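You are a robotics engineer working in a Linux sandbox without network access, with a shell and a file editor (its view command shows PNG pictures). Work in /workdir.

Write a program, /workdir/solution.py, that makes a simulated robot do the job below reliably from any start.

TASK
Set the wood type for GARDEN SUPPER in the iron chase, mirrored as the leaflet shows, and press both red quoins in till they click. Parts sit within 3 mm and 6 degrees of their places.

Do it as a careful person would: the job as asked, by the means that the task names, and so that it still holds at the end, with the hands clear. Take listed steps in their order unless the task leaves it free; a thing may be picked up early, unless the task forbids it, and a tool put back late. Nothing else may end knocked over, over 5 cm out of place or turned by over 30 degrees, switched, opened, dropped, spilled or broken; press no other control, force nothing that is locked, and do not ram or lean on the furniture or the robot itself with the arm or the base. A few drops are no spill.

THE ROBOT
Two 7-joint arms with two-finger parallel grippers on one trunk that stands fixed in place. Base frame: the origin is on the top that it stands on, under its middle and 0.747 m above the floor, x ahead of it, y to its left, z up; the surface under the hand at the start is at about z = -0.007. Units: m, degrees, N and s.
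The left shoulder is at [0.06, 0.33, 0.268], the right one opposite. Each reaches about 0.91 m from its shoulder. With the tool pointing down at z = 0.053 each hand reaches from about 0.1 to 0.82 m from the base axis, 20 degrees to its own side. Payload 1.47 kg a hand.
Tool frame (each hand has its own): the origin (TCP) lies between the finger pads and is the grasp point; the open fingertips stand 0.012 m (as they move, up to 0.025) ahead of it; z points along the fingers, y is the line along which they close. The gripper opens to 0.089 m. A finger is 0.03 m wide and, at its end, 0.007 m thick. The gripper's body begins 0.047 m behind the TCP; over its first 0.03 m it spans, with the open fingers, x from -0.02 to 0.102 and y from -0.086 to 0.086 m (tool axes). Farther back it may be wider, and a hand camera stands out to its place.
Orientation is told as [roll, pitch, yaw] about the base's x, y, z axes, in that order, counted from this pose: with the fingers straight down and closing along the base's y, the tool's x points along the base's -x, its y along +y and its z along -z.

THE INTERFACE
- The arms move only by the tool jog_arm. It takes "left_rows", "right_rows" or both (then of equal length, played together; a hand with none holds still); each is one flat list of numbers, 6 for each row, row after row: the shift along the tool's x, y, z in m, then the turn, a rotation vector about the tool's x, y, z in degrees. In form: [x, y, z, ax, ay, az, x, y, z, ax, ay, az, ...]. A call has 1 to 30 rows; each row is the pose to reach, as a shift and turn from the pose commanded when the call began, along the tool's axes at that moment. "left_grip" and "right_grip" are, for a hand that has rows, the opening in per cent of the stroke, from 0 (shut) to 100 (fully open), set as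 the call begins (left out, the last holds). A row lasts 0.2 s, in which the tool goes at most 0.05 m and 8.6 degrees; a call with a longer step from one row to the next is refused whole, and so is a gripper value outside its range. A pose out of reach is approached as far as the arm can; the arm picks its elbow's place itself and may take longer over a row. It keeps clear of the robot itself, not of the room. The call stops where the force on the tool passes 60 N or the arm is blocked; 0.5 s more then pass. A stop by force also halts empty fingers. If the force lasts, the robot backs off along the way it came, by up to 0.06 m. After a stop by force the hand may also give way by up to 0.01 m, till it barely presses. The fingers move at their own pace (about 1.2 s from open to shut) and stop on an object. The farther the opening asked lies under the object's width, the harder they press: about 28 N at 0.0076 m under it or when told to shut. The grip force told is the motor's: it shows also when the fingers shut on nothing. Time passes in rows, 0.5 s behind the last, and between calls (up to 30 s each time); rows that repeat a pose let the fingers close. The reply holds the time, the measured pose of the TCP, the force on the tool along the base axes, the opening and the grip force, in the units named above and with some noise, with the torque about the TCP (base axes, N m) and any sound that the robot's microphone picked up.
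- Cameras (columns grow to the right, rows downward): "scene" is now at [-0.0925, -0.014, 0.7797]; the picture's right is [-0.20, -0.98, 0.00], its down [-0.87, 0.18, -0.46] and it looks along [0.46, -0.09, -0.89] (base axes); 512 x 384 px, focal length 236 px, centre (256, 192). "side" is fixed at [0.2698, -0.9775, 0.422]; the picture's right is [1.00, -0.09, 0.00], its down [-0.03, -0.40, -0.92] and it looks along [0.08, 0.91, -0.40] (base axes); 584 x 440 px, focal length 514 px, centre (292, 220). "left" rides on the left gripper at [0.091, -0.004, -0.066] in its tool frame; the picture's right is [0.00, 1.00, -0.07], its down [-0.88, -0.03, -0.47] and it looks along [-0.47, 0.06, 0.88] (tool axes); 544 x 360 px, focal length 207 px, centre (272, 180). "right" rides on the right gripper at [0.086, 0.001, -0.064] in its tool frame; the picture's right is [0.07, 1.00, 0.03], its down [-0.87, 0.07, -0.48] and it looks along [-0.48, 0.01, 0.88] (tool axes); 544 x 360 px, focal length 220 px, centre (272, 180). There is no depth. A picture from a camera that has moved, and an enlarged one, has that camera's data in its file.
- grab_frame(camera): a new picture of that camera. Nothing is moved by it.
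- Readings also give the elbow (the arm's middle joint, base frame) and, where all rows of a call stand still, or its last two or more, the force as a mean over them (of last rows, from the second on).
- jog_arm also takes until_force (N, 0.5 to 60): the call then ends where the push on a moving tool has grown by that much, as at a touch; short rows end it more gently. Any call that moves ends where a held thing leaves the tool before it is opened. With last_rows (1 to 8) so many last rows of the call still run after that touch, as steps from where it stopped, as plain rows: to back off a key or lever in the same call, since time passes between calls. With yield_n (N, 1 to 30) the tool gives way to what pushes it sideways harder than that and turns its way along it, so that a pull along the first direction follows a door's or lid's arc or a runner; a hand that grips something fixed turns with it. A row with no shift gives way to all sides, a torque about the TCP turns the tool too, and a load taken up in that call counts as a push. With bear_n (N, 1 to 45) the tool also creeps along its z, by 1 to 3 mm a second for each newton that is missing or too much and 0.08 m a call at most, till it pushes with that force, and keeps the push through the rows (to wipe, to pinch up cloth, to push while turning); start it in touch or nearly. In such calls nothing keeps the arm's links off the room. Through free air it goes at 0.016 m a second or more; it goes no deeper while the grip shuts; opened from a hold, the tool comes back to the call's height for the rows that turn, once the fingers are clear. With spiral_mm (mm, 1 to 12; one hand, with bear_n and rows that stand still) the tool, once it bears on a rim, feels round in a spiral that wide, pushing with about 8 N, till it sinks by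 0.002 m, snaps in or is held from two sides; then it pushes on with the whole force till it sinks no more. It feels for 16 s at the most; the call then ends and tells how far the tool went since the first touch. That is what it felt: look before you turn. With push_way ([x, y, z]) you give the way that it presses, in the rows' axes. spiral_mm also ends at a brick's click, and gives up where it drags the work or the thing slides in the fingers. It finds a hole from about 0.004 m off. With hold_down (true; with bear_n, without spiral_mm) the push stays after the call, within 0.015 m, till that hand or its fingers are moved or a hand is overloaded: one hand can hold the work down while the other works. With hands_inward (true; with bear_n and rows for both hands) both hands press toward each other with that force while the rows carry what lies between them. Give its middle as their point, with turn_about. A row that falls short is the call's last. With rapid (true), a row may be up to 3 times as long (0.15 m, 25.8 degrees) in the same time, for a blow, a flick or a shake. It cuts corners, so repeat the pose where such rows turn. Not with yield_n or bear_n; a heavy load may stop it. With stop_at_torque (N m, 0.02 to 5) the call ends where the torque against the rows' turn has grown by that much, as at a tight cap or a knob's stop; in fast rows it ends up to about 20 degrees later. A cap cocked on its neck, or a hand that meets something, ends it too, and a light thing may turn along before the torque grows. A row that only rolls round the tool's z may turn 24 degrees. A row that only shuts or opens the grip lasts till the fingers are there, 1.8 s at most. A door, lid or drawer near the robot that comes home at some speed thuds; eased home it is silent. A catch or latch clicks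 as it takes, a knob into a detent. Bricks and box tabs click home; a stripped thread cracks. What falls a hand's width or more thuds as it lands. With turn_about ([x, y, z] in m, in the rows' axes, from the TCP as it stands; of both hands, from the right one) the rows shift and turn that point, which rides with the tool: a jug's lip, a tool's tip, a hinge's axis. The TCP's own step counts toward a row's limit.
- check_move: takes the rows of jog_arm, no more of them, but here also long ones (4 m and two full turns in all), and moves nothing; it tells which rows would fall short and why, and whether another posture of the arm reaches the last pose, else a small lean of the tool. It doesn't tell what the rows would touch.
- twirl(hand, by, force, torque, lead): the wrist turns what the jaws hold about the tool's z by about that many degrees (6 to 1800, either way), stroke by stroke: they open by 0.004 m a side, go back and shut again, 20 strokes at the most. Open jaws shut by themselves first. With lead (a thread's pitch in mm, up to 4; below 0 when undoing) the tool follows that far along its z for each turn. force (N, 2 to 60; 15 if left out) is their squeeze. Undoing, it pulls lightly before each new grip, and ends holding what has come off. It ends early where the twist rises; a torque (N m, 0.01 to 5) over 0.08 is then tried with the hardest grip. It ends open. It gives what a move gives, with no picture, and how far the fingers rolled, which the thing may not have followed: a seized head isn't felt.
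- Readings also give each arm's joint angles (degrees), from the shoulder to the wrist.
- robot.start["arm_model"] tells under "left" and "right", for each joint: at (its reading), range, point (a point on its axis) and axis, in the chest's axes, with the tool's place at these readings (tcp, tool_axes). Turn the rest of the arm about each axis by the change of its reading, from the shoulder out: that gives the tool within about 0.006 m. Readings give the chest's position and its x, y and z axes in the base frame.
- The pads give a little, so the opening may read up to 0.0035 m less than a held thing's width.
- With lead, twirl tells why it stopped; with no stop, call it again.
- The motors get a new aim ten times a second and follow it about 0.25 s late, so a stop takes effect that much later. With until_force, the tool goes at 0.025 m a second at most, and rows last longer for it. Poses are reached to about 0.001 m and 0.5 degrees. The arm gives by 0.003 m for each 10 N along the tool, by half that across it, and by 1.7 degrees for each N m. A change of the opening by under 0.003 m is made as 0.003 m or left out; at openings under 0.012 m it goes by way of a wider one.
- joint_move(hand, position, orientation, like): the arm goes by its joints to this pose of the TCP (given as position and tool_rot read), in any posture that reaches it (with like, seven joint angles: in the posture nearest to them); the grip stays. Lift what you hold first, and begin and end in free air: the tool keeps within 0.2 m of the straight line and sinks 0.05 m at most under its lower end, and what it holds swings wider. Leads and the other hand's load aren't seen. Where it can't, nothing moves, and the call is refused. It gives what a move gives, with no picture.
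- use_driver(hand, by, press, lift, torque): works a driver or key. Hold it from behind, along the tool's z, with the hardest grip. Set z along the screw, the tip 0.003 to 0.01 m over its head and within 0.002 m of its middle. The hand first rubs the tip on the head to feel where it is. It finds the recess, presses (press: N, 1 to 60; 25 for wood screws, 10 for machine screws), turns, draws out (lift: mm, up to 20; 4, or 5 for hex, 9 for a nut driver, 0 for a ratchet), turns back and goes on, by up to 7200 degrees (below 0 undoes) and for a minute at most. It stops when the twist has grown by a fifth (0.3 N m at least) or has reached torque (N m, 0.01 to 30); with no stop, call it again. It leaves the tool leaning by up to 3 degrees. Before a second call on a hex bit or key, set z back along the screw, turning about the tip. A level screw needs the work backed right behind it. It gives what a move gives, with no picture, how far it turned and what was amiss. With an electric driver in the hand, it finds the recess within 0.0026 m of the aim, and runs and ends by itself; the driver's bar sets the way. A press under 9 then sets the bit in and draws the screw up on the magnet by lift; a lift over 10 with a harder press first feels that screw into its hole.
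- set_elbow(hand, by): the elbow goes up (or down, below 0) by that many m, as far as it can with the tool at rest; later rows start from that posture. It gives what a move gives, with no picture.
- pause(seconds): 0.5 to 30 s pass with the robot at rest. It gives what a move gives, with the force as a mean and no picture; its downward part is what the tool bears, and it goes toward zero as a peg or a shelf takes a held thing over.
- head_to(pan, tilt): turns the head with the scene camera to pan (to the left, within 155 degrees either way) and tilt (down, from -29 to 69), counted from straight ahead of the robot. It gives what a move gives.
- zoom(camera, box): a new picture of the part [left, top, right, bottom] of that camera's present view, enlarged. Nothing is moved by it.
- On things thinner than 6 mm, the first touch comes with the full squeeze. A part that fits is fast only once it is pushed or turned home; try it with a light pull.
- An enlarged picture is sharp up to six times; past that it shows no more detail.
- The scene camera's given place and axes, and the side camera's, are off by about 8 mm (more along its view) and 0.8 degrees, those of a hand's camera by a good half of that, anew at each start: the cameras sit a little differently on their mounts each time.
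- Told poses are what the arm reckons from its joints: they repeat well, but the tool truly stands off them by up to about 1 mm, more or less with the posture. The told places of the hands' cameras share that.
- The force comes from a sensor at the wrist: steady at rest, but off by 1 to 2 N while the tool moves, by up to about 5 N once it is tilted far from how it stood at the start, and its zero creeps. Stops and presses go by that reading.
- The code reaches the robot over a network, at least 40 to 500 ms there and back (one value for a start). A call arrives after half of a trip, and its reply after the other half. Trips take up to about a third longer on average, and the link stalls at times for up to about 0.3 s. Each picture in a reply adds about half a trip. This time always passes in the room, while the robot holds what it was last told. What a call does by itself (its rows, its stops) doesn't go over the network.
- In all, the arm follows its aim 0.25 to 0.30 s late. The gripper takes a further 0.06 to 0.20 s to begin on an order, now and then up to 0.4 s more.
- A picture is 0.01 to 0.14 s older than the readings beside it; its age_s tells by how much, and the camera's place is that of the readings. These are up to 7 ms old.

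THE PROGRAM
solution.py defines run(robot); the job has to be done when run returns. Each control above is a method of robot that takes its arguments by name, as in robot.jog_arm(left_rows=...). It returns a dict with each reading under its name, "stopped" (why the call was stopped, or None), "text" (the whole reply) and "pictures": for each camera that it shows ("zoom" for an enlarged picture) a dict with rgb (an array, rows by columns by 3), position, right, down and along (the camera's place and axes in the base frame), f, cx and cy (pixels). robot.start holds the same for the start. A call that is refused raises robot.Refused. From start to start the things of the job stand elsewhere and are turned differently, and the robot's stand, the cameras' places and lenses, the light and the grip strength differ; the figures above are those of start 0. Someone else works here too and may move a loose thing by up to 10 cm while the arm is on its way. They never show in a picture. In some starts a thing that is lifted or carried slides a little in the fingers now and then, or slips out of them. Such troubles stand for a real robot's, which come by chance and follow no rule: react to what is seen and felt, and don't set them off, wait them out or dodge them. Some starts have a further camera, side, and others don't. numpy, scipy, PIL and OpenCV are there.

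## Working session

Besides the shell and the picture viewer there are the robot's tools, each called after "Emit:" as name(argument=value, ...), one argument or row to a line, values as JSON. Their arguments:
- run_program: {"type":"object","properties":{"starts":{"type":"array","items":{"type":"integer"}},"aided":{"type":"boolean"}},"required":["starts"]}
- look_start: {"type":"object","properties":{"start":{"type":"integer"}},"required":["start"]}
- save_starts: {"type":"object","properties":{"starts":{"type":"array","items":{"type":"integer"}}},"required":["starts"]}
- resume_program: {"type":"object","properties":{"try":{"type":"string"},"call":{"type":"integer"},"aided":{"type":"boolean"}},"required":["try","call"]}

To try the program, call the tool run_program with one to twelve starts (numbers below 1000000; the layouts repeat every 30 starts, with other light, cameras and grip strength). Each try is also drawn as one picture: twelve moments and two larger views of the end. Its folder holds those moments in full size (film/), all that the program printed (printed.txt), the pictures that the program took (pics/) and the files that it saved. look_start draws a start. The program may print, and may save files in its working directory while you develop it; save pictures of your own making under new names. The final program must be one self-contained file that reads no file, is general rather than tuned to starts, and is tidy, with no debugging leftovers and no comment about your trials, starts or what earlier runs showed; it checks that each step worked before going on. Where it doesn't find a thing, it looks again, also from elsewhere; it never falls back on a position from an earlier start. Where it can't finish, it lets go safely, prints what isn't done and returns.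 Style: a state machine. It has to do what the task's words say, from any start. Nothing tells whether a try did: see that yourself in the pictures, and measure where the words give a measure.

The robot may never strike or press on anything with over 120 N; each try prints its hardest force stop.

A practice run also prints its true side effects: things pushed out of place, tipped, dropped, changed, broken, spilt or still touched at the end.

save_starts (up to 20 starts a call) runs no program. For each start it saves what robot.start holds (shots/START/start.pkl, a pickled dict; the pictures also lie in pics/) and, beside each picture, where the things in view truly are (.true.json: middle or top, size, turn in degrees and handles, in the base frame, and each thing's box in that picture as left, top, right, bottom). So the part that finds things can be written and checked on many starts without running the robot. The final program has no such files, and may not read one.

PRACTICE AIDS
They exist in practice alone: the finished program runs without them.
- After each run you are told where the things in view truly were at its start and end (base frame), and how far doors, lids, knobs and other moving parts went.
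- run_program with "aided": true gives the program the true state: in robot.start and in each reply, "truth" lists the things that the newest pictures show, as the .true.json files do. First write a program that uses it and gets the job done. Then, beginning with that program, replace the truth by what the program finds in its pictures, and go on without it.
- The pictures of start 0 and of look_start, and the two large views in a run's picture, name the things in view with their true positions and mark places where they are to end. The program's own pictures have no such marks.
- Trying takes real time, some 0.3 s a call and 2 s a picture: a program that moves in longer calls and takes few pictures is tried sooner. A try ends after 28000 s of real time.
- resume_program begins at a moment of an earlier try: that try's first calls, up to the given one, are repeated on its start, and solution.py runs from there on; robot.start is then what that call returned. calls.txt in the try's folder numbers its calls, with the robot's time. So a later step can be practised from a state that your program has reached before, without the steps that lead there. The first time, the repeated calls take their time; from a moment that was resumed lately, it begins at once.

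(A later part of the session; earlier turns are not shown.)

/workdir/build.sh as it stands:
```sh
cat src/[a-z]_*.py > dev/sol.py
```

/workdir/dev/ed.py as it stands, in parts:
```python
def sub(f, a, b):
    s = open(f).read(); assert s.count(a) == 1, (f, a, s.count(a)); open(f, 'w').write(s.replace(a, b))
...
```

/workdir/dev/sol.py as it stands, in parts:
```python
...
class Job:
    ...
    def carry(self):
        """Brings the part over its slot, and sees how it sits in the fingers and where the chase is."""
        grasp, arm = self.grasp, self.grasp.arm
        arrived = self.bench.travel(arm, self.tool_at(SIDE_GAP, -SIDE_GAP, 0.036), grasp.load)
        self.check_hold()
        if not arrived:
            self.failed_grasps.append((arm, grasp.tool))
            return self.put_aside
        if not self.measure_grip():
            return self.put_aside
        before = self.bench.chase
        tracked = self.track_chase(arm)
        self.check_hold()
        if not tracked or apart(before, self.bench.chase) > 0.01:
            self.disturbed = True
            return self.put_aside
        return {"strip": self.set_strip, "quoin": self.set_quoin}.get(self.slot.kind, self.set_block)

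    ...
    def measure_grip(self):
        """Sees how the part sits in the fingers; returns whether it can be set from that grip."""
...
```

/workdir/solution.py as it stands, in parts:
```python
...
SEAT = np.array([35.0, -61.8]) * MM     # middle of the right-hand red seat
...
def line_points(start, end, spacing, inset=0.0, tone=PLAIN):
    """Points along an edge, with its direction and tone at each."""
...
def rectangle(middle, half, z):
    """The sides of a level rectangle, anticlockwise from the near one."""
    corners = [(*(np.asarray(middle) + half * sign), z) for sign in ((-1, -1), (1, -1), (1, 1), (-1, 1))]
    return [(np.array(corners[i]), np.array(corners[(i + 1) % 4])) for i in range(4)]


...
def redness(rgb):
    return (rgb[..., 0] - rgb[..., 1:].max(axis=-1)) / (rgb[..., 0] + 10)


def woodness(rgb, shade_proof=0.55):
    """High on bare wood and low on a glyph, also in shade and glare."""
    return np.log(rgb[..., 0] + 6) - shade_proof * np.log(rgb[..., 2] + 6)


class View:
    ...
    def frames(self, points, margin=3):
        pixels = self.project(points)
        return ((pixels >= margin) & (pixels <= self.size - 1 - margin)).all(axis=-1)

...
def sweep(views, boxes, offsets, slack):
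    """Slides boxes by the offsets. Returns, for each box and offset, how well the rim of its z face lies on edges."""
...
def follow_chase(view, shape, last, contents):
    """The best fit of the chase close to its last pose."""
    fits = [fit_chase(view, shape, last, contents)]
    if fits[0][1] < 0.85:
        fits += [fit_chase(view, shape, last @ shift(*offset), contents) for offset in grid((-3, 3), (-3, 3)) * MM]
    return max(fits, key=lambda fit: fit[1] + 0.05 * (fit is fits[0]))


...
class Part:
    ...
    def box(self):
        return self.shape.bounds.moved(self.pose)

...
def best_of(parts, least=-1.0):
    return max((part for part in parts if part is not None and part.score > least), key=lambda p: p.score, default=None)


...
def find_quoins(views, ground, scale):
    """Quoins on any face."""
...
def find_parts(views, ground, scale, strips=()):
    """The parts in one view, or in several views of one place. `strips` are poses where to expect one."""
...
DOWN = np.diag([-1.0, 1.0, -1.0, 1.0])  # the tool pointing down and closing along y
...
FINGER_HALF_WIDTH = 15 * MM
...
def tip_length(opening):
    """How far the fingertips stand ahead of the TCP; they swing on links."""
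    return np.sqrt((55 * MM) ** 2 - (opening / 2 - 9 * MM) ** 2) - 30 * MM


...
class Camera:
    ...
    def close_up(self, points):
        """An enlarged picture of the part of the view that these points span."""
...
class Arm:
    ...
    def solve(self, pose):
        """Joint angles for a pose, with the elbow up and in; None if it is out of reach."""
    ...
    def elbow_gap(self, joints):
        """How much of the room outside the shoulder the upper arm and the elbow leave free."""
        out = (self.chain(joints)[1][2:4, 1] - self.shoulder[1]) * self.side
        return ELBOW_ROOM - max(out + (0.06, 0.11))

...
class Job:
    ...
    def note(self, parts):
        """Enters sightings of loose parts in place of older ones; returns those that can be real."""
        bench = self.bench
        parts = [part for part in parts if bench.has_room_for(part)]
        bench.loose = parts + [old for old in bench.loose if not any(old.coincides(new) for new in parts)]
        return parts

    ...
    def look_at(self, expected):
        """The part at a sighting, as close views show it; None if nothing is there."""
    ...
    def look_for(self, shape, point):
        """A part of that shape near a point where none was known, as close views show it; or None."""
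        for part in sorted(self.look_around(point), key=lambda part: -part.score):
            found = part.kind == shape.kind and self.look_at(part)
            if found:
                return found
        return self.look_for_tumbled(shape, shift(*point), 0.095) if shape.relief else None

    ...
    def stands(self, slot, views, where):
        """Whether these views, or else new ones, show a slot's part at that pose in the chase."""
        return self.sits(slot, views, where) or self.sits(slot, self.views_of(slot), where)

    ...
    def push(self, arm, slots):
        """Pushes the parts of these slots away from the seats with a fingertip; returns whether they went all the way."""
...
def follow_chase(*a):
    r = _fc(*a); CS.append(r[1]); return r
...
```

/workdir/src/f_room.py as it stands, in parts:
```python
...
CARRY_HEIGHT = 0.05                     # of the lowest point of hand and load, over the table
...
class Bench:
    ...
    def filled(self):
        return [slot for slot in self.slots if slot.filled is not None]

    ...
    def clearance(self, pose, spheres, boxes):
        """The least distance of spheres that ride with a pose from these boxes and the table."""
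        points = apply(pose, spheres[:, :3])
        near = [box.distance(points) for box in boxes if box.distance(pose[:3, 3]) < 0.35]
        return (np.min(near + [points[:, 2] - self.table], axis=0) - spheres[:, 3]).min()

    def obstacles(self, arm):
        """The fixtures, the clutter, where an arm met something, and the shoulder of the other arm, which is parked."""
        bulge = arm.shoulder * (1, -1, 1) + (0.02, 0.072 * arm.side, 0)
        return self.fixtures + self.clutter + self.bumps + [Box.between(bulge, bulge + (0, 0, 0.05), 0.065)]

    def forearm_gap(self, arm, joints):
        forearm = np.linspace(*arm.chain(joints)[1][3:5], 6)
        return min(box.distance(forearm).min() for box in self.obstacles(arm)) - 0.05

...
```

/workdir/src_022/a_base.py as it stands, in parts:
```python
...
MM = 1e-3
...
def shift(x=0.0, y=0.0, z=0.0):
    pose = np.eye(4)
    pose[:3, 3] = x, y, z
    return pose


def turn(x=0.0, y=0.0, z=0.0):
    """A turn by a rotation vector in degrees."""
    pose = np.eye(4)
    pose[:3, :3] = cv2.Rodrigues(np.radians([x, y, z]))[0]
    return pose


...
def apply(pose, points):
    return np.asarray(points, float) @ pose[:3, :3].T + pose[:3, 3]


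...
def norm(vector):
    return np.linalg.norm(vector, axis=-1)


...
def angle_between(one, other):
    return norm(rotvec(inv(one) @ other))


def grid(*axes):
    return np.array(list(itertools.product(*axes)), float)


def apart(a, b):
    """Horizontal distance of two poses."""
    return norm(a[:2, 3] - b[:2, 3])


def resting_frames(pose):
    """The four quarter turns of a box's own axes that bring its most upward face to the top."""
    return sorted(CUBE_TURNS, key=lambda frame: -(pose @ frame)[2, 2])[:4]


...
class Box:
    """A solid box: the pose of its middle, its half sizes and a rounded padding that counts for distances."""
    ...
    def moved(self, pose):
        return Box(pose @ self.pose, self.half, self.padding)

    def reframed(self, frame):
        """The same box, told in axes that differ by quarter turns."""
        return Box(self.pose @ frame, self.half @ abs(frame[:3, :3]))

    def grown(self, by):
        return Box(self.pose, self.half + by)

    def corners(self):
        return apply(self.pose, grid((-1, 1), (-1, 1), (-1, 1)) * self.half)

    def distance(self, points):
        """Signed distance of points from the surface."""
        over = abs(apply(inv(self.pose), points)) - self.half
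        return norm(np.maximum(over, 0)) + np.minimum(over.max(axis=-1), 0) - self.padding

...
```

```bash
cd /workdir; cat dev/ed.py; python3 - <<'EOF'
import sys; sys.path.insert(0,'dev')
from ed import *
sub(H,"""        if not arrived:
            self.failed_grasps.append((arm, grasp.tool))
            return self.put_aside
        if not self.measure_grip():
            return self.put_aside
""","""        if not (arrived and self.measure_grip()):
            self.failed_grasps.append((arm, grasp.tool))
            return self.put_aside
""")
EOF
sh build.sh; awk 'length>120' dev/sol.py | wc -l; awk 'length>120 {print FILENAME": "FNR": "$0}' src/*.py; python3 -m pyflakes dev/sol.py 2>&1 | head; python3 - <<'EOF'
import ast,re,collections
src=open('/workdir/dev/sol.py').read(); t=ast.parse(src)
words=collections.Counter(re.findall(r'[A-Za-z_]\w*',src))
for n in ast.walk(t):
    if isinstance(n,(ast.FunctionDef,ast.ClassDef)) and words[n.name]<2: print('unused def',n.name)
    if isinstance(n,ast.Name) and isinstance(n.ctx,ast.Store) and words[n.id]<2: print('unused name',n.id)
    if isinstance(n,ast.Attribute) and isinstance(n.ctx,ast.Store) and words[n.attr]<2: print('unused attr',n.attr)
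    if isinstance(n,ast.FunctionDef):
        st={x.id for x in ast.walk(n) if isinstance(x,ast.Name) and isinstance(x.ctx,ast.Store)}|{a.arg for a in n.args.args}
        ld={x.id for x in ast.walk(n) if isinstance(x,ast.Name) and isinstance(x.ctx,ast.Load)}
        for v in st-ld-{'_','self'}: print('unused local',n.name,v)
    if isinstance(n,(ast.Import,ast.ImportFrom)):
        for a in n.names:
            if words[a.asname or a.name]<2: print('unused import',a.name)
EOF
```

```text
def sub(f, a, b):
    s = open(f).read(); assert s.count(a) == 1, (f, a, s.count(a)); open(f, 'w').write(s.replace(a, b))
def between(f, a, b, new):
    s = open(f).read(); i = s.index(a); j = s.index(b, i) if b else len(s); open(f, 'w').write(s[:i] + new + s[j:])
A,B,C,D,E,F,G,H = ['/workdir/src/' + n + '.py' for n in 'a_base b_shapes c_view d_find e_arm f_room g_plan h_job'.split()]
T = '/workdir/dev/tail.py'
34
src/b_shapes.py: 144:         self.ink_map = cv2.fillPoly(np.zeros((601, 601), np.uint8), [(loop + 300).astype(np.int32) for loop in loops], 1)
src/c_view.py: 98:         profile = np.dstack([profile, -60 * woodness(profile, 0.8), -60 * woodness(profile, 0.4), 100 * redness(profile)])
src/c_view.py: 199:             rim = [line_points(a, b, np.sqrt(norm(b - a) * 0.6 * MM)) for a, b in rectangle((0, 0), box.half[:2], box.half[2])]
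src/c_view.py: 293:     return max(follow_chase(view, shape, last, contents), *fits, key=lambda fit: fit[1] + 0.1 * (apart(fit[0], last) < 5 * MM))
src/d_find.py: 212:         upper, lower = (np.clip(np.round(rows + sign * (width / 2 + np.maximum(sign * flank, 0))), 0, side - 1).astype(int)
src/d_find.py: 228:     turns = [turn(z=yaw) @ turn(y=pitch) for yaw in np.arange(-3.75, 4, 1.25) for pitch in ((-3, 0, 3) if stereo else [0])]
src/d_find.py: 229:     offsets = grid(np.arange(-24, 25, 2), np.arange(-21, 22, 1.5), (0, 3, 6, 9) if stereo else [4]) * MM @ guess[:3, :3].T
src/d_find.py: 274:     scores = sweep(views, [Box(pose, shape.half).reframed(resting_frames(pose)[0]) for pose in poses], offsets, 1.5 * MM)
src/d_find.py: 314:     block = best_of((block for block in blocks if all(box.distance(block.pose[:3, 3]) > 5 * MM for box in screens)), 0.3)
src/d_find.py: 341:     parts += [quoin for quoin in find_quoins(views, ground, scale) if not any(map(quoin.coincides, filter(None, parts)))]
src/e_arm.py: 30:     side = np.vstack([np.vstack([pad, rib, links]) + (0, gap, tip, 0), np.array([(0, 22, -72, 31), (0, 15, -112, 37)]) * MM])
src/e_arm.py: 200:         return min(steps, key=lambda pose: norm(pose[:3, 3] - here[:3, 3]) + 0.02 * np.linalg.norm((pose - here)[:3, :3]))
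src/f_room.py: 39:         beside, short, high = {"strip": (3, 25, 3), "quoin": (3, 3, 8)}.get(self.kind, (3 if self.ends_row else 6, 7, 3))
src/f_room.py: 54:             middle = SEAT * (2 * column - 1, 1) * scale if shape.kind == "quoin" else (x - shape.half[0], y + shape.half[1])
src/f_room.py: 137:             strip.filled = shift(y=min(slot.lag for slot in self.filled() if 0 <= strip.row - slot.row < 2)) @ strip.pose
src/f_room.py: 209:                     middle = arm.solve(shift(*arm.shoulder + np.multiply(detour, (1, arm.side, 1))) @ turn(z=180) @ DOWN)
src/f_room.py: 217:         """Swings an arm over and returns whether it arrived; if it meets something, it goes back and keeps off there."""
src/f_room.py: 244:         """Frees an arm that is caught at the ends of its joints: the elbow opens, the wrist turns back, the hand rises."""
src/f_room.py: 249:             pose = shift(z=max(0, self.clearance(arm.aim, spheres, []) + 0.02 - self.clearance(pose, spheres, []))) @ pose
src/f_room.py: 258:         gaps = np.array([(self.clearance(pose, spheres, self.obstacles(arm)) - 0.02, self.clearance(pose, spheres, []) - 0.044,
src/f_room.py: 282:             for pose in [arm.aim] + sorted(turns, key=lambda pose: angle_between(arm.aim, pose) + 400 * (1 + pose[2, 2])):
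src/f_room.py: 285:                 if (view.shows(points).all() and view.frames(surround).all() and self.clearance(pose, spheres, []) > CARRY_HEIGHT
src/g_plan.py: 37:         return apply(self.grip, grid((-1, 1), (-1, 1), [1]) * (FINGER_HALF_WIDTH, self.width / 2, tip_length(self.width)))
src/h_job.py: 284:         view = bench.at_work[0].camera.close_up(slot.shape.bounds.grown(0.015).moved(bench.chase @ slot.filled).corners())
src/h_job.py: 295:         """Sees where the set blocks are. Those that have slid are pushed back; from one that is lost on, all is set anew."""
src/h_job.py: 323:             short = [slot for group in groups if set(group) & set(loose) and not self.push(arm, group) for slot in group]
src/h_job.py: 328:             loose = [slot for slot in row if (slot in short and slot.kind == "strip") or not self.stands(slot, views, slot.pose)]
src/h_job.py: 444:             parts += find_parts([self.scene.close_up(Box(shift(x, y), (0.135, 0.17, 0)).corners())], bench.table, bench.scale)
src/h_job.py: 450:         hidden = [arm.shoulder[:2] + (x, y * arm.side) for x, y in ((0.14, 0), (0.1, 0.15), (0.04, -0.14)) for arm in self.arms]
src/h_job.py: 478:         return self.look_at(expected) or (self.look_for(expected.shape, expected.pose[:2, 3]) if expected.credible else None)
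src/h_job.py: 489:             near = [part for part in self.note([part for part in find_parts(views, ground, bench.scale, strips) if part.score > 0.6])
src/h_job.py: 666:         """Brings the nearly shut fingertips over a point of the chase, broad side to the rows; returns the pose there."""
src/h_job.py: 667:         poses = [self.bench.chase @ shift(*point) @ turn(z=yaw) @ DOWN @ shift(z=-tip_length(0.002)) for yaw in (0, 180)]
src/h_job.py: 676:         """Pushes the parts of these slots away from the seats with a fingertip; returns whether they went all the way."""
python3.13: No module named pyflakes
unused local sweep score
unused local outline coarse
unused local outline eye
unused local outline coarse
unused def __str__
```

```bash
cd /workdir; p(){ sed -n "$2p" src/$1.py; echo ...; }; p b_shapes 142,146; p c_view 191,209;  p c_view 285,294; p d_find 209,215; p d_find 224,231; p d_find 272,278; p d_find 310,316; p d_find 332,345; p e_arm 22,34; p e_arm 194,201; p f_room 36,42; p f_room 47,58; p f_room 133,138; p f_room 204,218; p f_room 243,262; p f_room 276,290; p h_job 316,333
```

```text
    def _build_glyph(self):
        loops = [np.array([pair.split(",") for pair in loop.split()], int) for loop in GLYPHS[self.kind].split(";")]
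        self.ink_map = cv2.fillPoly(np.zeros((601, 601), np.uint8), [(loop + 300).astype(np.int32) for loop in loops], 1)
        lines = []
        for loop in loops:
...
def sweep(views, boxes, offsets, slack):
    """Slides boxes by the offsets. Returns, for each box and offset, how well the rim of its z face lies on edges."""
    scores = np.zeros((len(boxes), len(offsets)))
    for view in views:
        maps, shrink = edge_maps(view, boxes[0].pose[:3, 3], slack)
        maps = np.pad(maps, ((0, 0), (1, 1), (1, 1)))
        moves = (offsets @ view.pose[:3, :3]).T.astype(np.float32)
        for score, box in zip(scores, boxes):
            rim = [line_points(a, b, np.sqrt(norm(b - a) * 0.6 * MM)) for a, b in rectangle((0, 0), box.half[:2], box.half[2])]
            points, ways = join_lines(rim)[:2]
            along = view.project(apply(box.pose, points + ways * MM)) - view.project(apply(box.pose, points))
            directions = np.round(np.arctan2(along[:, :1], -along[:, 1:]) * 12 / np.pi).astype(int) % 12
            local = apply(inv(view.pose) @ box.pose, points).T.astype(np.float32)[:, :, None] + moves[:, None]
            depths = np.maximum(local[2], 1 * MM)
            columns, rows = (np.clip((local[k] / depths * view.focal + float(view.centre[k]) + 0.5) * shrink + 1,
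                                     0, maps.shape[2 - k] - 1).astype(int) for k in (0, 1))
            score += maps[directions, rows, columns].mean(axis=0) / len(views)
    return scores

...
def search_chase(view, shape, last, contents):
    """The best fit of a chase that may have been moved from its last pose; the view has to show most of it."""
    poses = [last @ turn(z=yaw) for yaw in range(-24, 25, 3)]
    offsets = grid(*[np.arange(-0.11, 0.11, 3 * MM)] * 2, [0])
    scores = sum(sweep([view], [Box(pose, (*half, shape.height)) for pose in poses], offsets, 2 * MM)
                 for half in (shape.inner, shape.outer))
    fits = [fit_chase(view, shape, shift(*offset) @ poses[number], contents)
            for number, offset in best_places(scores, offsets, 16, 5 * MM)]
    return max(follow_chase(view, shape, last, contents), *fits, key=lambda fit: fit[1] + 0.1 * (apart(fit[0], last) < 5 * MM))

...
        rises, falls = (cv2.dilate(sign * runs, np.ones((3, 1))) for sign in (1, -1))
        eye = apply(inv(plane), view.eye) / step
        flank = (eye[1] + side / 2 - rows) * 2 * half[2] / (view.eye[2] - ground)
        upper, lower = (np.clip(np.round(rows + sign * (width / 2 + np.maximum(sign * flank, 0))), 0, side - 1).astype(int)
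                        for sign in (1, -1))
        bar = np.minimum(rises[upper], falls[lower])
        thirds = [np.roll(bar, k * (length // 3), axis=1) for k in (-1, 0, 1)]
...
def fit_strip(views, shape, guess, ground):
    """The strip that lies along a guess, or beside it, as the guess may be its shadow; or None."""
    stereo = len(views) > 1
    guess = placed(levelled(guess), (*guess[:2, 3], ground + shape.half[2]))
    turns = [turn(z=yaw) @ turn(y=pitch) for yaw in np.arange(-3.75, 4, 1.25) for pitch in ((-3, 0, 3) if stereo else [0])]
    offsets = grid(np.arange(-24, 25, 2), np.arange(-21, 22, 1.5), (0, 3, 6, 9) if stereo else [4]) * MM @ guess[:3, :3].T
    scores = sweep(views, [Box(guess @ one, shape.half) for one in turns], offsets, 1.0 * MM)
    loose = (3, 3, 3, 6, 6, 2) if stereo else (3, 3, 2, 1, 1, 2)
...
def fit_tumbled(views, shape, poses, offsets, count, spacing, screens):
    """Blocks fitted by their outlines alone, from the best places to which these poses can be slid; the best first."""
    scores = sweep(views, [Box(pose, shape.half).reframed(resting_frames(pose)[0]) for pose in poses], offsets, 1.5 * MM)
    places = (best_places(scores, offsets, count, spacing) if spacing else
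              [(number, offsets[scores[number].argmax()]) for number in np.argsort(-scores.max(axis=1))[:count]])
    return distinct(fit_body(views, shape, shift(*offset) @ poses[number], screens) for number, offset in places)

...
                 for yaw, lean, roll in itertools.product(range(0, 180, 10), leans, rolls)]
        blocks += fit_tumbled(views, shape, poses, grid(*[np.arange(-10, 11, 2) * MM] * 3), 10, 0, screens)
        if best_of(blocks, 0.8):
            break
    block = best_of((block for block in blocks if all(box.distance(block.pose[:3, 3]) > 5 * MM for box in screens)), 0.3)
    if block is None:
        return None
...
def find_parts(views, ground, scale, strips=()):
    """The parts in one view, or in several views of one place. `strips` are poses where to expect one."""
    parts = []
    for view in views:
        for block in find_blocks(view, ground, scale):
            if len(views) == 1:
                parts.append(block)
            elif not any(part and part.kind == block.kind and part.coincides(block) for part in parts):
                parts.append(confirm_block(views, view, block))
    parts += [quoin for quoin in find_quoins(views, ground, scale) if not any(map(quoin.coincides, filter(None, parts)))]
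    for guess in (*strips, *(strip_guesses(views[0], ground, scale) if len(views) == 1 else ())):
        parts.append(fit_strip(views, part_shape("strip", scale), guess, ground))
    parts = distinct(part for part in parts if part)
    return [rescored(views, part) if len(views) > 1 and not part.shape.relief else part for part in parts]
...


def hand_spheres(opening):
    """Points and spheres (x, y, z, radius) that outline the hand, in the tool frame."""
    gap, tip = opening / 2, tip_length(opening)
    pad = grid(np.linspace(-1, 1, 7) * FINGER_HALF_WIDTH, (0, TIP_THICKNESS), np.arange(0, -33, -8) * MM, [0])
    rib = grid((-7.5 * MM, 0, 7.5 * MM), [RIB_THICKNESS], np.arange(0, -25, -6) * MM - RIB_START, [0])
    links = np.array([(-6, 8, -42, 11), (6, 8, -42, 11), (0, 26, -61, 12), (0, 38, -72, 12)]) * MM
    side = np.vstack([np.vstack([pad, rib, links]) + (0, gap, tip, 0), np.array([(0, 22, -72, 31), (0, 15, -112, 37)]) * MM])
    camera_and_motor = np.array([(95, 0, -78, 21), (60, 0, -110, 10), (-40, 0, -105, 26)]) * MM
    return np.vstack([side, side * (1, -1, 1, 1), camera_and_motor, WRIST])


...
            self.aim = rows[-1]
        return None

    def _nearest_on(self, poses):
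        here = self.pose
        steps = [between(a, b, part) for a, b in zip(poses, poses[1:]) for part in np.linspace(0, 1, 11)]
        return min(steps, key=lambda pose: norm(pose[:3, 3] - here[:3, 3]) + 0.02 * np.linalg.norm((pose - here)[:3, :3]))

...
        if self.shape.reversible and pose[0, 0] < 0:
            pose = pose @ turn(z=180)
        x, y, z = (pose - self.pose)[:3, 3] / MM
        beside, short, high = {"strip": (3, 25, 3), "quoin": (3, 3, 8)}.get(self.kind, (3 if self.ends_row else 6, 7, 3))
        return -3 < x < beside and -short < y < 3 and abs(z) < high and abs(yaw_of(pose)) < 6 and pose[2, 2] > 0.985


...
    y_gap = 2 * (y - sum(row[0].half[1] for row in rows)) / (len(rows) + 1)
    slots = []
    for number, row in enumerate(rows):
        x, x_gap = -width, 2 * (width - sum(shape.half[0] for shape in row)) / (len(row) + 1)
        y -= y_gap + 2 * row[0].half[1]
        for column, shape in enumerate(row):
            x += x_gap + 2 * shape.half[0]
            middle = SEAT * (2 * column - 1, 1) * scale if shape.kind == "quoin" else (x - shape.half[0], y + shape.half[1])
            slots.append(Slot(shape, *middle, number, column))
    return slots


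...

    def drag_strips(self):
        """Notes each strip as lagging at least as much as the blocks behind it."""
        for strip in (slot for slot in self.filled() if slot.kind == "strip"):
            strip.filled = shift(y=min(slot.lag for slot in self.filled() if 0 <= strip.row - slot.row < 2)) @ strip.pose

...
            for height in (CARRY_HEIGHT, 0.075, 0.12):
                way_out, start = self._into_the_open(arm, arm.aim, arm.joints, spheres, height)
                way_in, end = self._into_the_open(arm, goal, joints, spheres, height)
                postures = [start, end]
                if detour:
                    middle = arm.solve(shift(*arm.shoulder + np.multiply(detour, (1, arm.side, 1))) @ turn(z=180) @ DOWN)
                    postures[1:1] = [np.r_[middle[:6], posture[6]] for posture in postures]
                if all(self._passable(arm, *leg, spheres) for leg in zip(postures, postures[1:])):
                    poses = [arm.chain(posture)[0] for posture in postures[1:-1]] + way_in[-1:]
                    yield way_out, zip(poses, postures[1:]), way_in[::-1]
                    break

    def _swing(self, arm, pose, joints):
        """Swings an arm over and returns whether it arrived; if it meets something, it goes back and keeps off there."""
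        start = arm.aim, arm.joints
...
    def _unfold(self, arm, spheres):
        """Frees an arm that is caught at the ends of its joints: the elbow opens, the wrist turns back, the hand rises."""
        here = arm.chain(arm.joints)[0]
        eased = np.clip(arm.joints, arm.limits[:, 0] + 12, arm.limits[:, 1] - 12)
        for elbow, shoulder in itertools.product((-10, -5), (0, -4, 4, -8)):
            pose = arm.chain(eased + (0, shoulder, 0, elbow, 0, 0, 0))[0] @ inv(here) @ arm.aim
            pose = shift(z=max(0, self.clearance(arm.aim, spheres, []) + 0.02 - self.clearance(pose, spheres, []))) @ pose
            if self.clearance(pose, spheres, self.obstacles(arm)) > 0.015 and arm.reaches(pose):
                arm.move(pose, step=0.01, until_force=8)
                return

    def _passable(self, arm, one, other, spheres):
        """Whether the even way from one posture to the other is clear, or no nearer to anything than its ends."""
        postures = np.linspace(one, other, 5 + int(abs(other - one).max() / 12))
        poses = [arm.chain(joints)[0] for joints in postures]
        gaps = np.array([(self.clearance(pose, spheres, self.obstacles(arm)) - 0.02, self.clearance(pose, spheres, []) - 0.044,
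                          self.forearm_gap(arm, joints) - 0.02, arm.elbow_gap(joints))
                         for pose, joints in zip(poses, postures)])
        bow = norm((poses[len(poses) // 2] - (poses[0] + poses[-1]) / 2)[:3, 3])
        return bow < 0.16 and (gaps.min(axis=0) > np.minimum(0, np.minimum(gaps[0], gaps[-1])) - 4 * MM).all()
...
    def viewpoints(self, arms, points, surround, eye):
        """Arms and tool poses that put the hand's camera at the eye, or near it, with the points in plain view."""
        turns = [turn(z=yaw) @ turn(y=lean) @ DOWN for yaw in range(0, 360, 30) for lean in (0, -25, 30)]
        inward = unit(np.array([0.33, 0.0, eye[2] + 0.1]) - eye)
        for retreat, arm in itertools.product((0, 0.04, 0.08, 0.13), arms):
            spheres = hand_spheres(arm.opening)
            for pose in [arm.aim] + sorted(turns, key=lambda pose: angle_between(arm.aim, pose) + 400 * (1 + pose[2, 2])):
                pose = placed(pose, eye + inward * retreat - pose[:3, :3] @ arm.camera.on_carrier[:3, 3])
                view = arm.camera.preview(pose)
                if (view.shows(points).all() and view.frames(surround).all() and self.clearance(pose, spheres, []) > CARRY_HEIGHT
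                        and self.clearance(pose, spheres, self.obstacles(arm)) > 0.027):
                    joints = arm.solve(pose)
                    if (joints is not None and joints[3] < MOST_FOLD and self.forearm_gap(arm, joints) > 0.01
                            and any(self._routes(arm, pose, joints, spheres))):
                        yield arm, pose
...
        """Pushes the newest row, and all behind it, up to the far wall, and feels and sees that it is there."""
        bench = self.bench
        row = loose = bench.front_row()
        count = 2 if row[0].kind in LETTER_WIDTHS else 1
        for _ in range(3):
            arm = bench.at_work[0]
            groups = [row[k:k + count] for k in range(0, len(row), count)]
            short = [slot for group in groups if set(group) & set(loose) and not self.push(arm, group) for slot in group]
            arm.set_opening(STROKE)
            for slot in () if short else bench.filled()[:-len(row)]:
                slot.filled = slot.pose
            views = self.views_of(*row)
            loose = [slot for slot in row if (slot in short and slot.kind == "strip") or not self.stands(slot, views, slot.pose)]
            if not loose:
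                return self.choose
        for slot in row[row.index(loose[0]):]:
            self.take_back(slot)
        return self.choose
...
```

```bash
cd /workdir; cp -r src /tmp/src_before; cat > /tmp/tidy.py <<'EOF'
import sys; sys.path.insert(0,'/workdir/dev')
from ed import *
sub(B,"""        self.ink_map = cv2.fillPoly(np.zeros((601, 601), np.uint8), [(loop + 300).astype(np.int32) for loop in loops], 1)
""","""        polygons = [(loop + 300).astype(np.int32) for loop in loops]
        self.ink_map = cv2.fillPoly(np.zeros((601, 601), np.uint8), polygons, 1)
""")
sub(C,"""        profile = np.dstack([profile, -60 * woodness(profile, 0.8), -60 * woodness(profile, 0.4), 100 * redness(profile)])
""","""        profile = np.dstack([profile, -60 * woodness(profile, 0.8), -60 * woodness(profile, 0.4),
                             100 * redness(profile)])
""")
sub(C,"""            rim = [line_points(a, b, np.sqrt(norm(b - a) * 0.6 * MM)) for a, b in rectangle((0, 0), box.half[:2], box.half[2])]
""","""            sides = rectangle((0, 0), box.half[:2], box.half[2])
            rim = [line_points(a, b, np.sqrt(norm(b - a) * 0.6 * MM)) for a, b in sides]
""")
sub(C,"""    return max(follow_chase(view, shape, last, contents), *fits, key=lambda fit: fit[1] + 0.1 * (apart(fit[0], last) < 5 * MM))
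""","""    return max(follow_chase(view, shape, last, contents), *fits,
               key=lambda fit: fit[1] + 0.1 * (apart(fit[0], last) < 5 * MM))
""")
sub(D,"""        upper, lower = (np.clip(np.round(rows + sign * (width / 2 + np.maximum(sign * flank, 0))), 0, side - 1).astype(int)
                        for sign in (1, -1))
""","""        borders = [rows + sign * (width / 2 + np.maximum(sign * flank, 0)) for sign in (1, -1)]
        upper, lower = np.clip(np.round(borders), 0, side - 1).astype(int)
""")
sub(D,"""    turns = [turn(z=yaw) @ turn(y=pitch) for yaw in np.arange(-3.75, 4, 1.25) for pitch in ((-3, 0, 3) if stereo else [0])]
    offsets = grid(np.arange(-24, 25, 2), np.arange(-21, 22, 1.5), (0, 3, 6, 9) if stereo else [4]) * MM @ guess[:3, :3].T
""","""    pitches, heights = ((-3, 0, 3), (0, 3, 6, 9)) if stereo else ([0], [4])
    turns = [turn(z=yaw) @ turn(y=pitch) for yaw in np.arange(-3.75, 4, 1.25) for pitch in pitches]
    offsets = grid(np.arange(-24, 25, 2), np.arange(-21, 22, 1.5), heights) * MM @ guess[:3, :3].T
""")
sub(D,"""    scores = sweep(views, [Box(pose, shape.half).reframed(resting_frames(pose)[0]) for pose in poses], offsets, 1.5 * MM)
""","""    boxes = [Box(pose, shape.half).reframed(resting_frames(pose)[0]) for pose in poses]
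    scores = sweep(views, boxes, offsets, 1.5 * MM)
""")
sub(D,"""    block = best_of((block for block in blocks if all(box.distance(block.pose[:3, 3]) > 5 * MM for box in screens)), 0.3)
""","""    unknown = [block for block in blocks if all(box.distance(block.pose[:3, 3]) > 5 * MM for box in screens)]
    block = best_of(unknown, 0.3)
""")
sub(D,"""    parts += [quoin for quoin in find_quoins(views, ground, scale) if not any(map(quoin.coincides, filter(None, parts)))]
""","""    parts = [part for part in parts if part]
    parts += [quoin for quoin in find_quoins(views, ground, scale) if not any(map(quoin.coincides, parts))]
""")
sub(E,"""    side = np.vstack([np.vstack([pad, rib, links]) + (0, gap, tip, 0), np.array([(0, 22, -72, 31), (0, 15, -112, 37)]) * MM])
""","""    body = np.array([(0, 22, -72, 31), (0, 15, -112, 37)]) * MM
    side = np.vstack([np.vstack([pad, rib, links]) + (0, gap, tip, 0), body])
""")
sub(E,"""        return min(steps, key=lambda pose: norm(pose[:3, 3] - here[:3, 3]) + 0.02 * np.linalg.norm((pose - here)[:3, :3]))
""","""        return min(steps, key=lambda pose: norm((pose - here)[:3, 3]) + 0.02 * np.linalg.norm((pose - here)[:3, :3]))
""")
sub(F,"""        beside, short, high = {"strip": (3, 25, 3), "quoin": (3, 3, 8)}.get(self.kind, (3 if self.ends_row else 6, 7, 3))
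""","""        for_block = 3 if self.ends_row else 6, 7, 3
        beside, short, high = {"strip": (3, 25, 3), "quoin": (3, 3, 8)}.get(self.kind, for_block)
""")
sub(F,"""            middle = SEAT * (2 * column - 1, 1) * scale if shape.kind == "quoin" else (x - shape.half[0], y + shape.half[1])
""","""            middle = x - shape.half[0], y + shape.half[1]
            if shape.kind == "quoin":
                middle = SEAT * (2 * column - 1, 1) * scale
""")
sub(F,"""            strip.filled = shift(y=min(slot.lag for slot in self.filled() if 0 <= strip.row - slot.row < 2)) @ strip.pose
""","""            lag = min(slot.lag for slot in self.filled() if 0 <= strip.row - slot.row < 2)
            strip.filled = shift(y=lag) @ strip.pose
""")
sub(F,"""                    middle = arm.solve(shift(*arm.shoulder + np.multiply(detour, (1, arm.side, 1))) @ turn(z=180) @ DOWN)
""","""                    via = arm.shoulder + np.multiply(detour, (1, arm.side, 1))
                    middle = arm.solve(shift(*via) @ turn(z=180) @ DOWN)
""")
sub(F,"if it meets something, it goes back and keeps off there.","if it meets something, it goes back and keeps off.")
sub(F,"Frees an arm that is caught at the ends of its joints:","Frees an arm caught at the ends of its joints:")
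sub(F,"""            pose = shift(z=max(0, self.clearance(arm.aim, spheres, []) + 0.02 - self.clearance(pose, spheres, []))) @ pose
""","""            rise = self.clearance(arm.aim, spheres, []) + 0.02 - self.clearance(pose, spheres, [])
            pose = shift(z=max(0, rise)) @ pose
""")
sub(F,"""        gaps = np.array([(self.clearance(pose, spheres, self.obstacles(arm)) - 0.02, self.clearance(pose, spheres, []) - 0.044,
                          self.forearm_gap(arm, joints) - 0.02, arm.elbow_gap(joints))
                         for pose, joints in zip(poses, postures)])
""","""        gaps = np.array([(self.clearance(pose, spheres, self.obstacles(arm)) - 0.02,
                          self.clearance(pose, spheres, []) - 0.044,
                          self.forearm_gap(arm, joints) - 0.02,
                          arm.elbow_gap(joints)) for pose, joints in zip(poses, postures)])
""")
sub(F,"""            for pose in [arm.aim] + sorted(turns, key=lambda pose: angle_between(arm.aim, pose) + 400 * (1 + pose[2, 2])):
""","""            handy = sorted(turns, key=lambda pose: angle_between(arm.aim, pose) + 400 * (1 + pose[2, 2]))
            for pose in [arm.aim] + handy:
""")
sub(F,"""view.frames(surround).all() and self.clearance(pose, spheres, []) > CARRY_HEIGHT
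""","""view.frames(surround).all()
                        and self.clearance(pose, spheres, []) > CARRY_HEIGHT
""")
sub(G,"""        return apply(self.grip, grid((-1, 1), (-1, 1), [1]) * (FINGER_HALF_WIDTH, self.width / 2, tip_length(self.width)))
""","""        corner = FINGER_HALF_WIDTH, self.width / 2, tip_length(self.width)
        return apply(self.grip, grid((-1, 1), (-1, 1), [1]) * corner)
""")
sub(H,"""        view = bench.at_work[0].camera.close_up(slot.shape.bounds.grown(0.015).moved(bench.chase @ slot.filled).corners())
""","""        around = slot.shape.bounds.grown(0.015).moved(bench.chase @ slot.filled)
        view = bench.at_work[0].camera.close_up(around.corners())
""")
sub(H,"Sees where the set blocks are. Those that have slid are pushed back; from one that is lost on, all is set anew.","Sees where the set blocks are. Any that have slid are pushed back; from a lost one on, all is set anew.")
sub(H,"""            short = [slot for group in groups if set(group) & set(loose) and not self.push(arm, group) for slot in group]
""","""            groups = [group for group in groups if set(group) & set(loose)]
            short = [slot for group in groups if not self.push(arm, group) for slot in group]
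""")
sub(H,"""            loose = [slot for slot in row if (slot in short and slot.kind == "strip") or not self.stands(slot, views, slot.pose)]
""","""            loose = [slot for slot in row
                     if (slot in short and slot.kind == "strip") or not self.stands(slot, views, slot.pose)]
""")
sub(H,"""            parts += find_parts([self.scene.close_up(Box(shift(x, y), (0.135, 0.17, 0)).corners())], bench.table, bench.scale)
""","""            view = self.scene.close_up(Box(shift(x, y), (0.135, 0.17, 0)).corners())
            parts += find_parts([view], bench.table, bench.scale)
""")
sub(H,"""        hidden = [arm.shoulder[:2] + (x, y * arm.side) for x, y in ((0.14, 0), (0.1, 0.15), (0.04, -0.14)) for arm in self.arms]
""","""        hidden = [arm.shoulder[:2] + (x, y * arm.side)
                  for x, y in ((0.14, 0), (0.1, 0.15), (0.04, -0.14)) for arm in self.arms]
""")
sub(H,"""        return self.look_at(expected) or (self.look_for(expected.shape, expected.pose[:2, 3]) if expected.credible else None)
""","""        part = self.look_at(expected)
        if part is None and expected.credible:
            return self.look_for(expected.shape, expected.pose[:2, 3])
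        return part
""")
sub(H,"""            near = [part for part in self.note([part for part in find_parts(views, ground, bench.scale, strips) if part.score > 0.6])
""","""            seen = self.note([part for part in find_parts(views, ground, bench.scale, strips) if part.score > 0.6])
            near = [part for part in seen
""")
sub(H,"Brings the nearly shut fingertips over a point of the chase, broad side to the rows; returns the pose there.","Brings the shut fingertips over a point of the chase, broad side to the rows; returns the pose there.")
sub(H,"""        poses = [self.bench.chase @ shift(*point) @ turn(z=yaw) @ DOWN @ shift(z=-tip_length(0.002)) for yaw in (0, 180)]
""","""        poses = [self.bench.chase @ shift(*point) @ turn(z=yaw) @ DOWN @ shift(z=-tip_length(2 * MM))
                 for yaw in (0, 180)]
""")
sub(H,"Pushes the parts of these slots away from the seats with a fingertip; returns whether they went all the way.","Pushes these slots' parts away from the seats with a fingertip; returns whether they went all the way.")
EOF
python3 /tmp/tidy.py; sh build.sh; awk 'length>120 {print FILENAME": "FNR": "length}' src/*.py; sh mk.sh; python3 -c "import ast;ast.parse(open('/workdir/solution.py').read())"; sed -n 1,45p src/a_base.py; grep -n "def norm" -A3 src/a_base.py; sed -n 196,217p src/f_room.py
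```

```text
import copy
import itertools
import re
from functools import lru_cache, partial

import cv2
import numpy as np
from scipy import ndimage
from scipy.optimize import least_squares
from scipy.spatial.transform import Rotation

MM = 1e-3


# ---------------------------------------------------------------- poses (4 x 4 matrices)

def shift(x=0.0, y=0.0, z=0.0):
    pose = np.eye(4)
    pose[:3, 3] = x, y, z
    return pose


def turn(x=0.0, y=0.0, z=0.0):
    """A turn by a rotation vector in degrees."""
    pose = np.eye(4)
    pose[:3, :3] = cv2.Rodrigues(np.radians([x, y, z]))[0]
    return pose


def inv(pose):
    return np.linalg.inv(pose)


def apply(pose, points):
    return np.asarray(points, float) @ pose[:3, :3].T + pose[:3, 3]


def placed(pose, position):
    """The same orientation at another position."""
    pose = pose.copy()
    pose[:3, 3] = position
    return pose


def rotvec(pose):
57:def norm(vector):
58-    return np.linalg.norm(vector, axis=-1)
59-
60-
            free = self._follow(arm, way_out)
            if free and all(self._swing(arm, *swing) for swing in swings):
                return self._follow(arm, way_in)
            if len(self.bumps) > bumps or (load and arm.link.slipped):
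                break
            if not free:
                self._unfold(arm, spheres)
        return False

    def _routes(self, arm, goal, joints, spheres):
        """Clear routes from where the arm is now: the way out, the poses and postures to swing to, and the way in."""
        for detour in DETOURS:
            for height in (CARRY_HEIGHT, 0.075, 0.12):
                way_out, start = self._into_the_open(arm, arm.aim, arm.joints, spheres, height)
                way_in, end = self._into_the_open(arm, goal, joints, spheres, height)
                postures = [start, end]
                if detour:
                    via = arm.shoulder + np.multiply(detour, (1, arm.side, 1))
                    middle = arm.solve(shift(*via) @ turn(z=180) @ DOWN)
                    postures[1:1] = [np.r_[middle[:6], posture[6]] for posture in postures]
                if all(self._passable(arm, *leg, spheres) for leg in zip(postures, postures[1:])):
                    poses = [arm.chain(posture)[0] for posture in postures[1:-1]] + way_in[-1:]
```

```bash
cd /workdir; sed -n '/    def solve/,/    def reaches/p' src/e_arm.py | head -50; grep -n DETOURS src/f_room.py | head -2
```

```text
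    def solve(self, pose):
        """Joint angles for a pose, with the elbow up and in; None if it is out of reach."""
        out = apply(pose, (0, 0, -0.25)) - self.shoulder
        inward = self.axes[0, 2] * np.degrees(np.arctan2(out[1], out[0]))
        best, best_slack = None, 1.0
        for twist in (0, 25, -25, 50, -50) if inward < MOST_INWARD else ():
            joints = np.array([inward - twist, 0, twist, 115, 0, 65, 0])
            joints[6] = yaw_of(inv(self.chain(joints)[0]) @ pose) * np.sign(self.axes[6] @ self.rest_tool[:3, 2])
            joints = self.solve_near(joints, pose)
            if joints is not None and self.elbow_gap(joints) > 0 and self.slack(joints) > best_slack:
                best, best_slack = joints, self.slack(joints) + 3
            if best_slack > 12:
                break
        return best

    def solve_near(self, joints, pose):
        """Joint angles for a pose that are near these and have the same twist of the upper arm; or None."""
        for _ in range(20):
            tool, points, axes = self.chain(joints)
            miss = np.r_[pose[:3, 3] - tool[:3, 3], 0.2 * cv2.Rodrigues(pose[:3, :3] @ tool[:3, :3].T)[0].ravel()]
            if norm(miss) < 0.3 * MM:
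                return wrap(joints - self.limits.mean(axis=1)) + self.limits.mean(axis=1)
            slopes = np.hstack([np.cross(axes, tool[:3, 3] - points), 0.2 * axes]).T * [1, 1, 0, 1, 1, 1, 1]
            step = np.degrees(slopes.T @ np.linalg.solve(slopes @ slopes.T + 1e-4 * np.eye(6), miss))
            joints = joints + step * min(1, 30 / abs(step).max())
        return None

    def slack(self, joints):
        """Degrees left to the nearest end of a joint, or till the wrist is all but stretched."""
        return min((joints - self.limits[:, 0]).min(), (self.limits[:, 1] - joints).min(), joints[5] - 8)

    def elbow_gap(self, joints):
        """How much of the room outside the shoulder the upper arm and the elbow leave free."""
        out = (self.chain(joints)[1][2:4, 1] - self.shoulder[1]) * self.side
        return ELBOW_ROOM - max(out + (0.06, 0.11))

    def _rows(self, poses):
        legs = [inv(self.aim) @ pose for pose in poses]
        return {f"{self.name}_rows": [float(value) for leg in legs for value in (*leg[:3, 3], *rotvec(leg))]}

    def move(self, *path, step=0.04, opening=None, **options):
        """Moves the tool through these poses on straight lines. Returns why it was stopped, or None."""
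        poses = [self.aim]
        for start, end in zip((self.aim, *path), path):
            count = int(max(norm(end[:3, 3] - start[:3, 3]) / step, angle_between(start, end) / 8)) + 1
            poses += [between(start, end, k / count) for k in range(1, count + 1)]
        if opening is not None:
            options[f"{self.name}_grip"] = float(np.clip(100 * opening / STROKE, 0, 100))
        for first in range(1, len(poses), 30):
            rows = poses[first:first + 30]
65:DETOURS = (None, None, (0.28, -0.17, -0.13), (0.33, 0, -0.1))  # from the left shoulder
207:        for detour in DETOURS:
```

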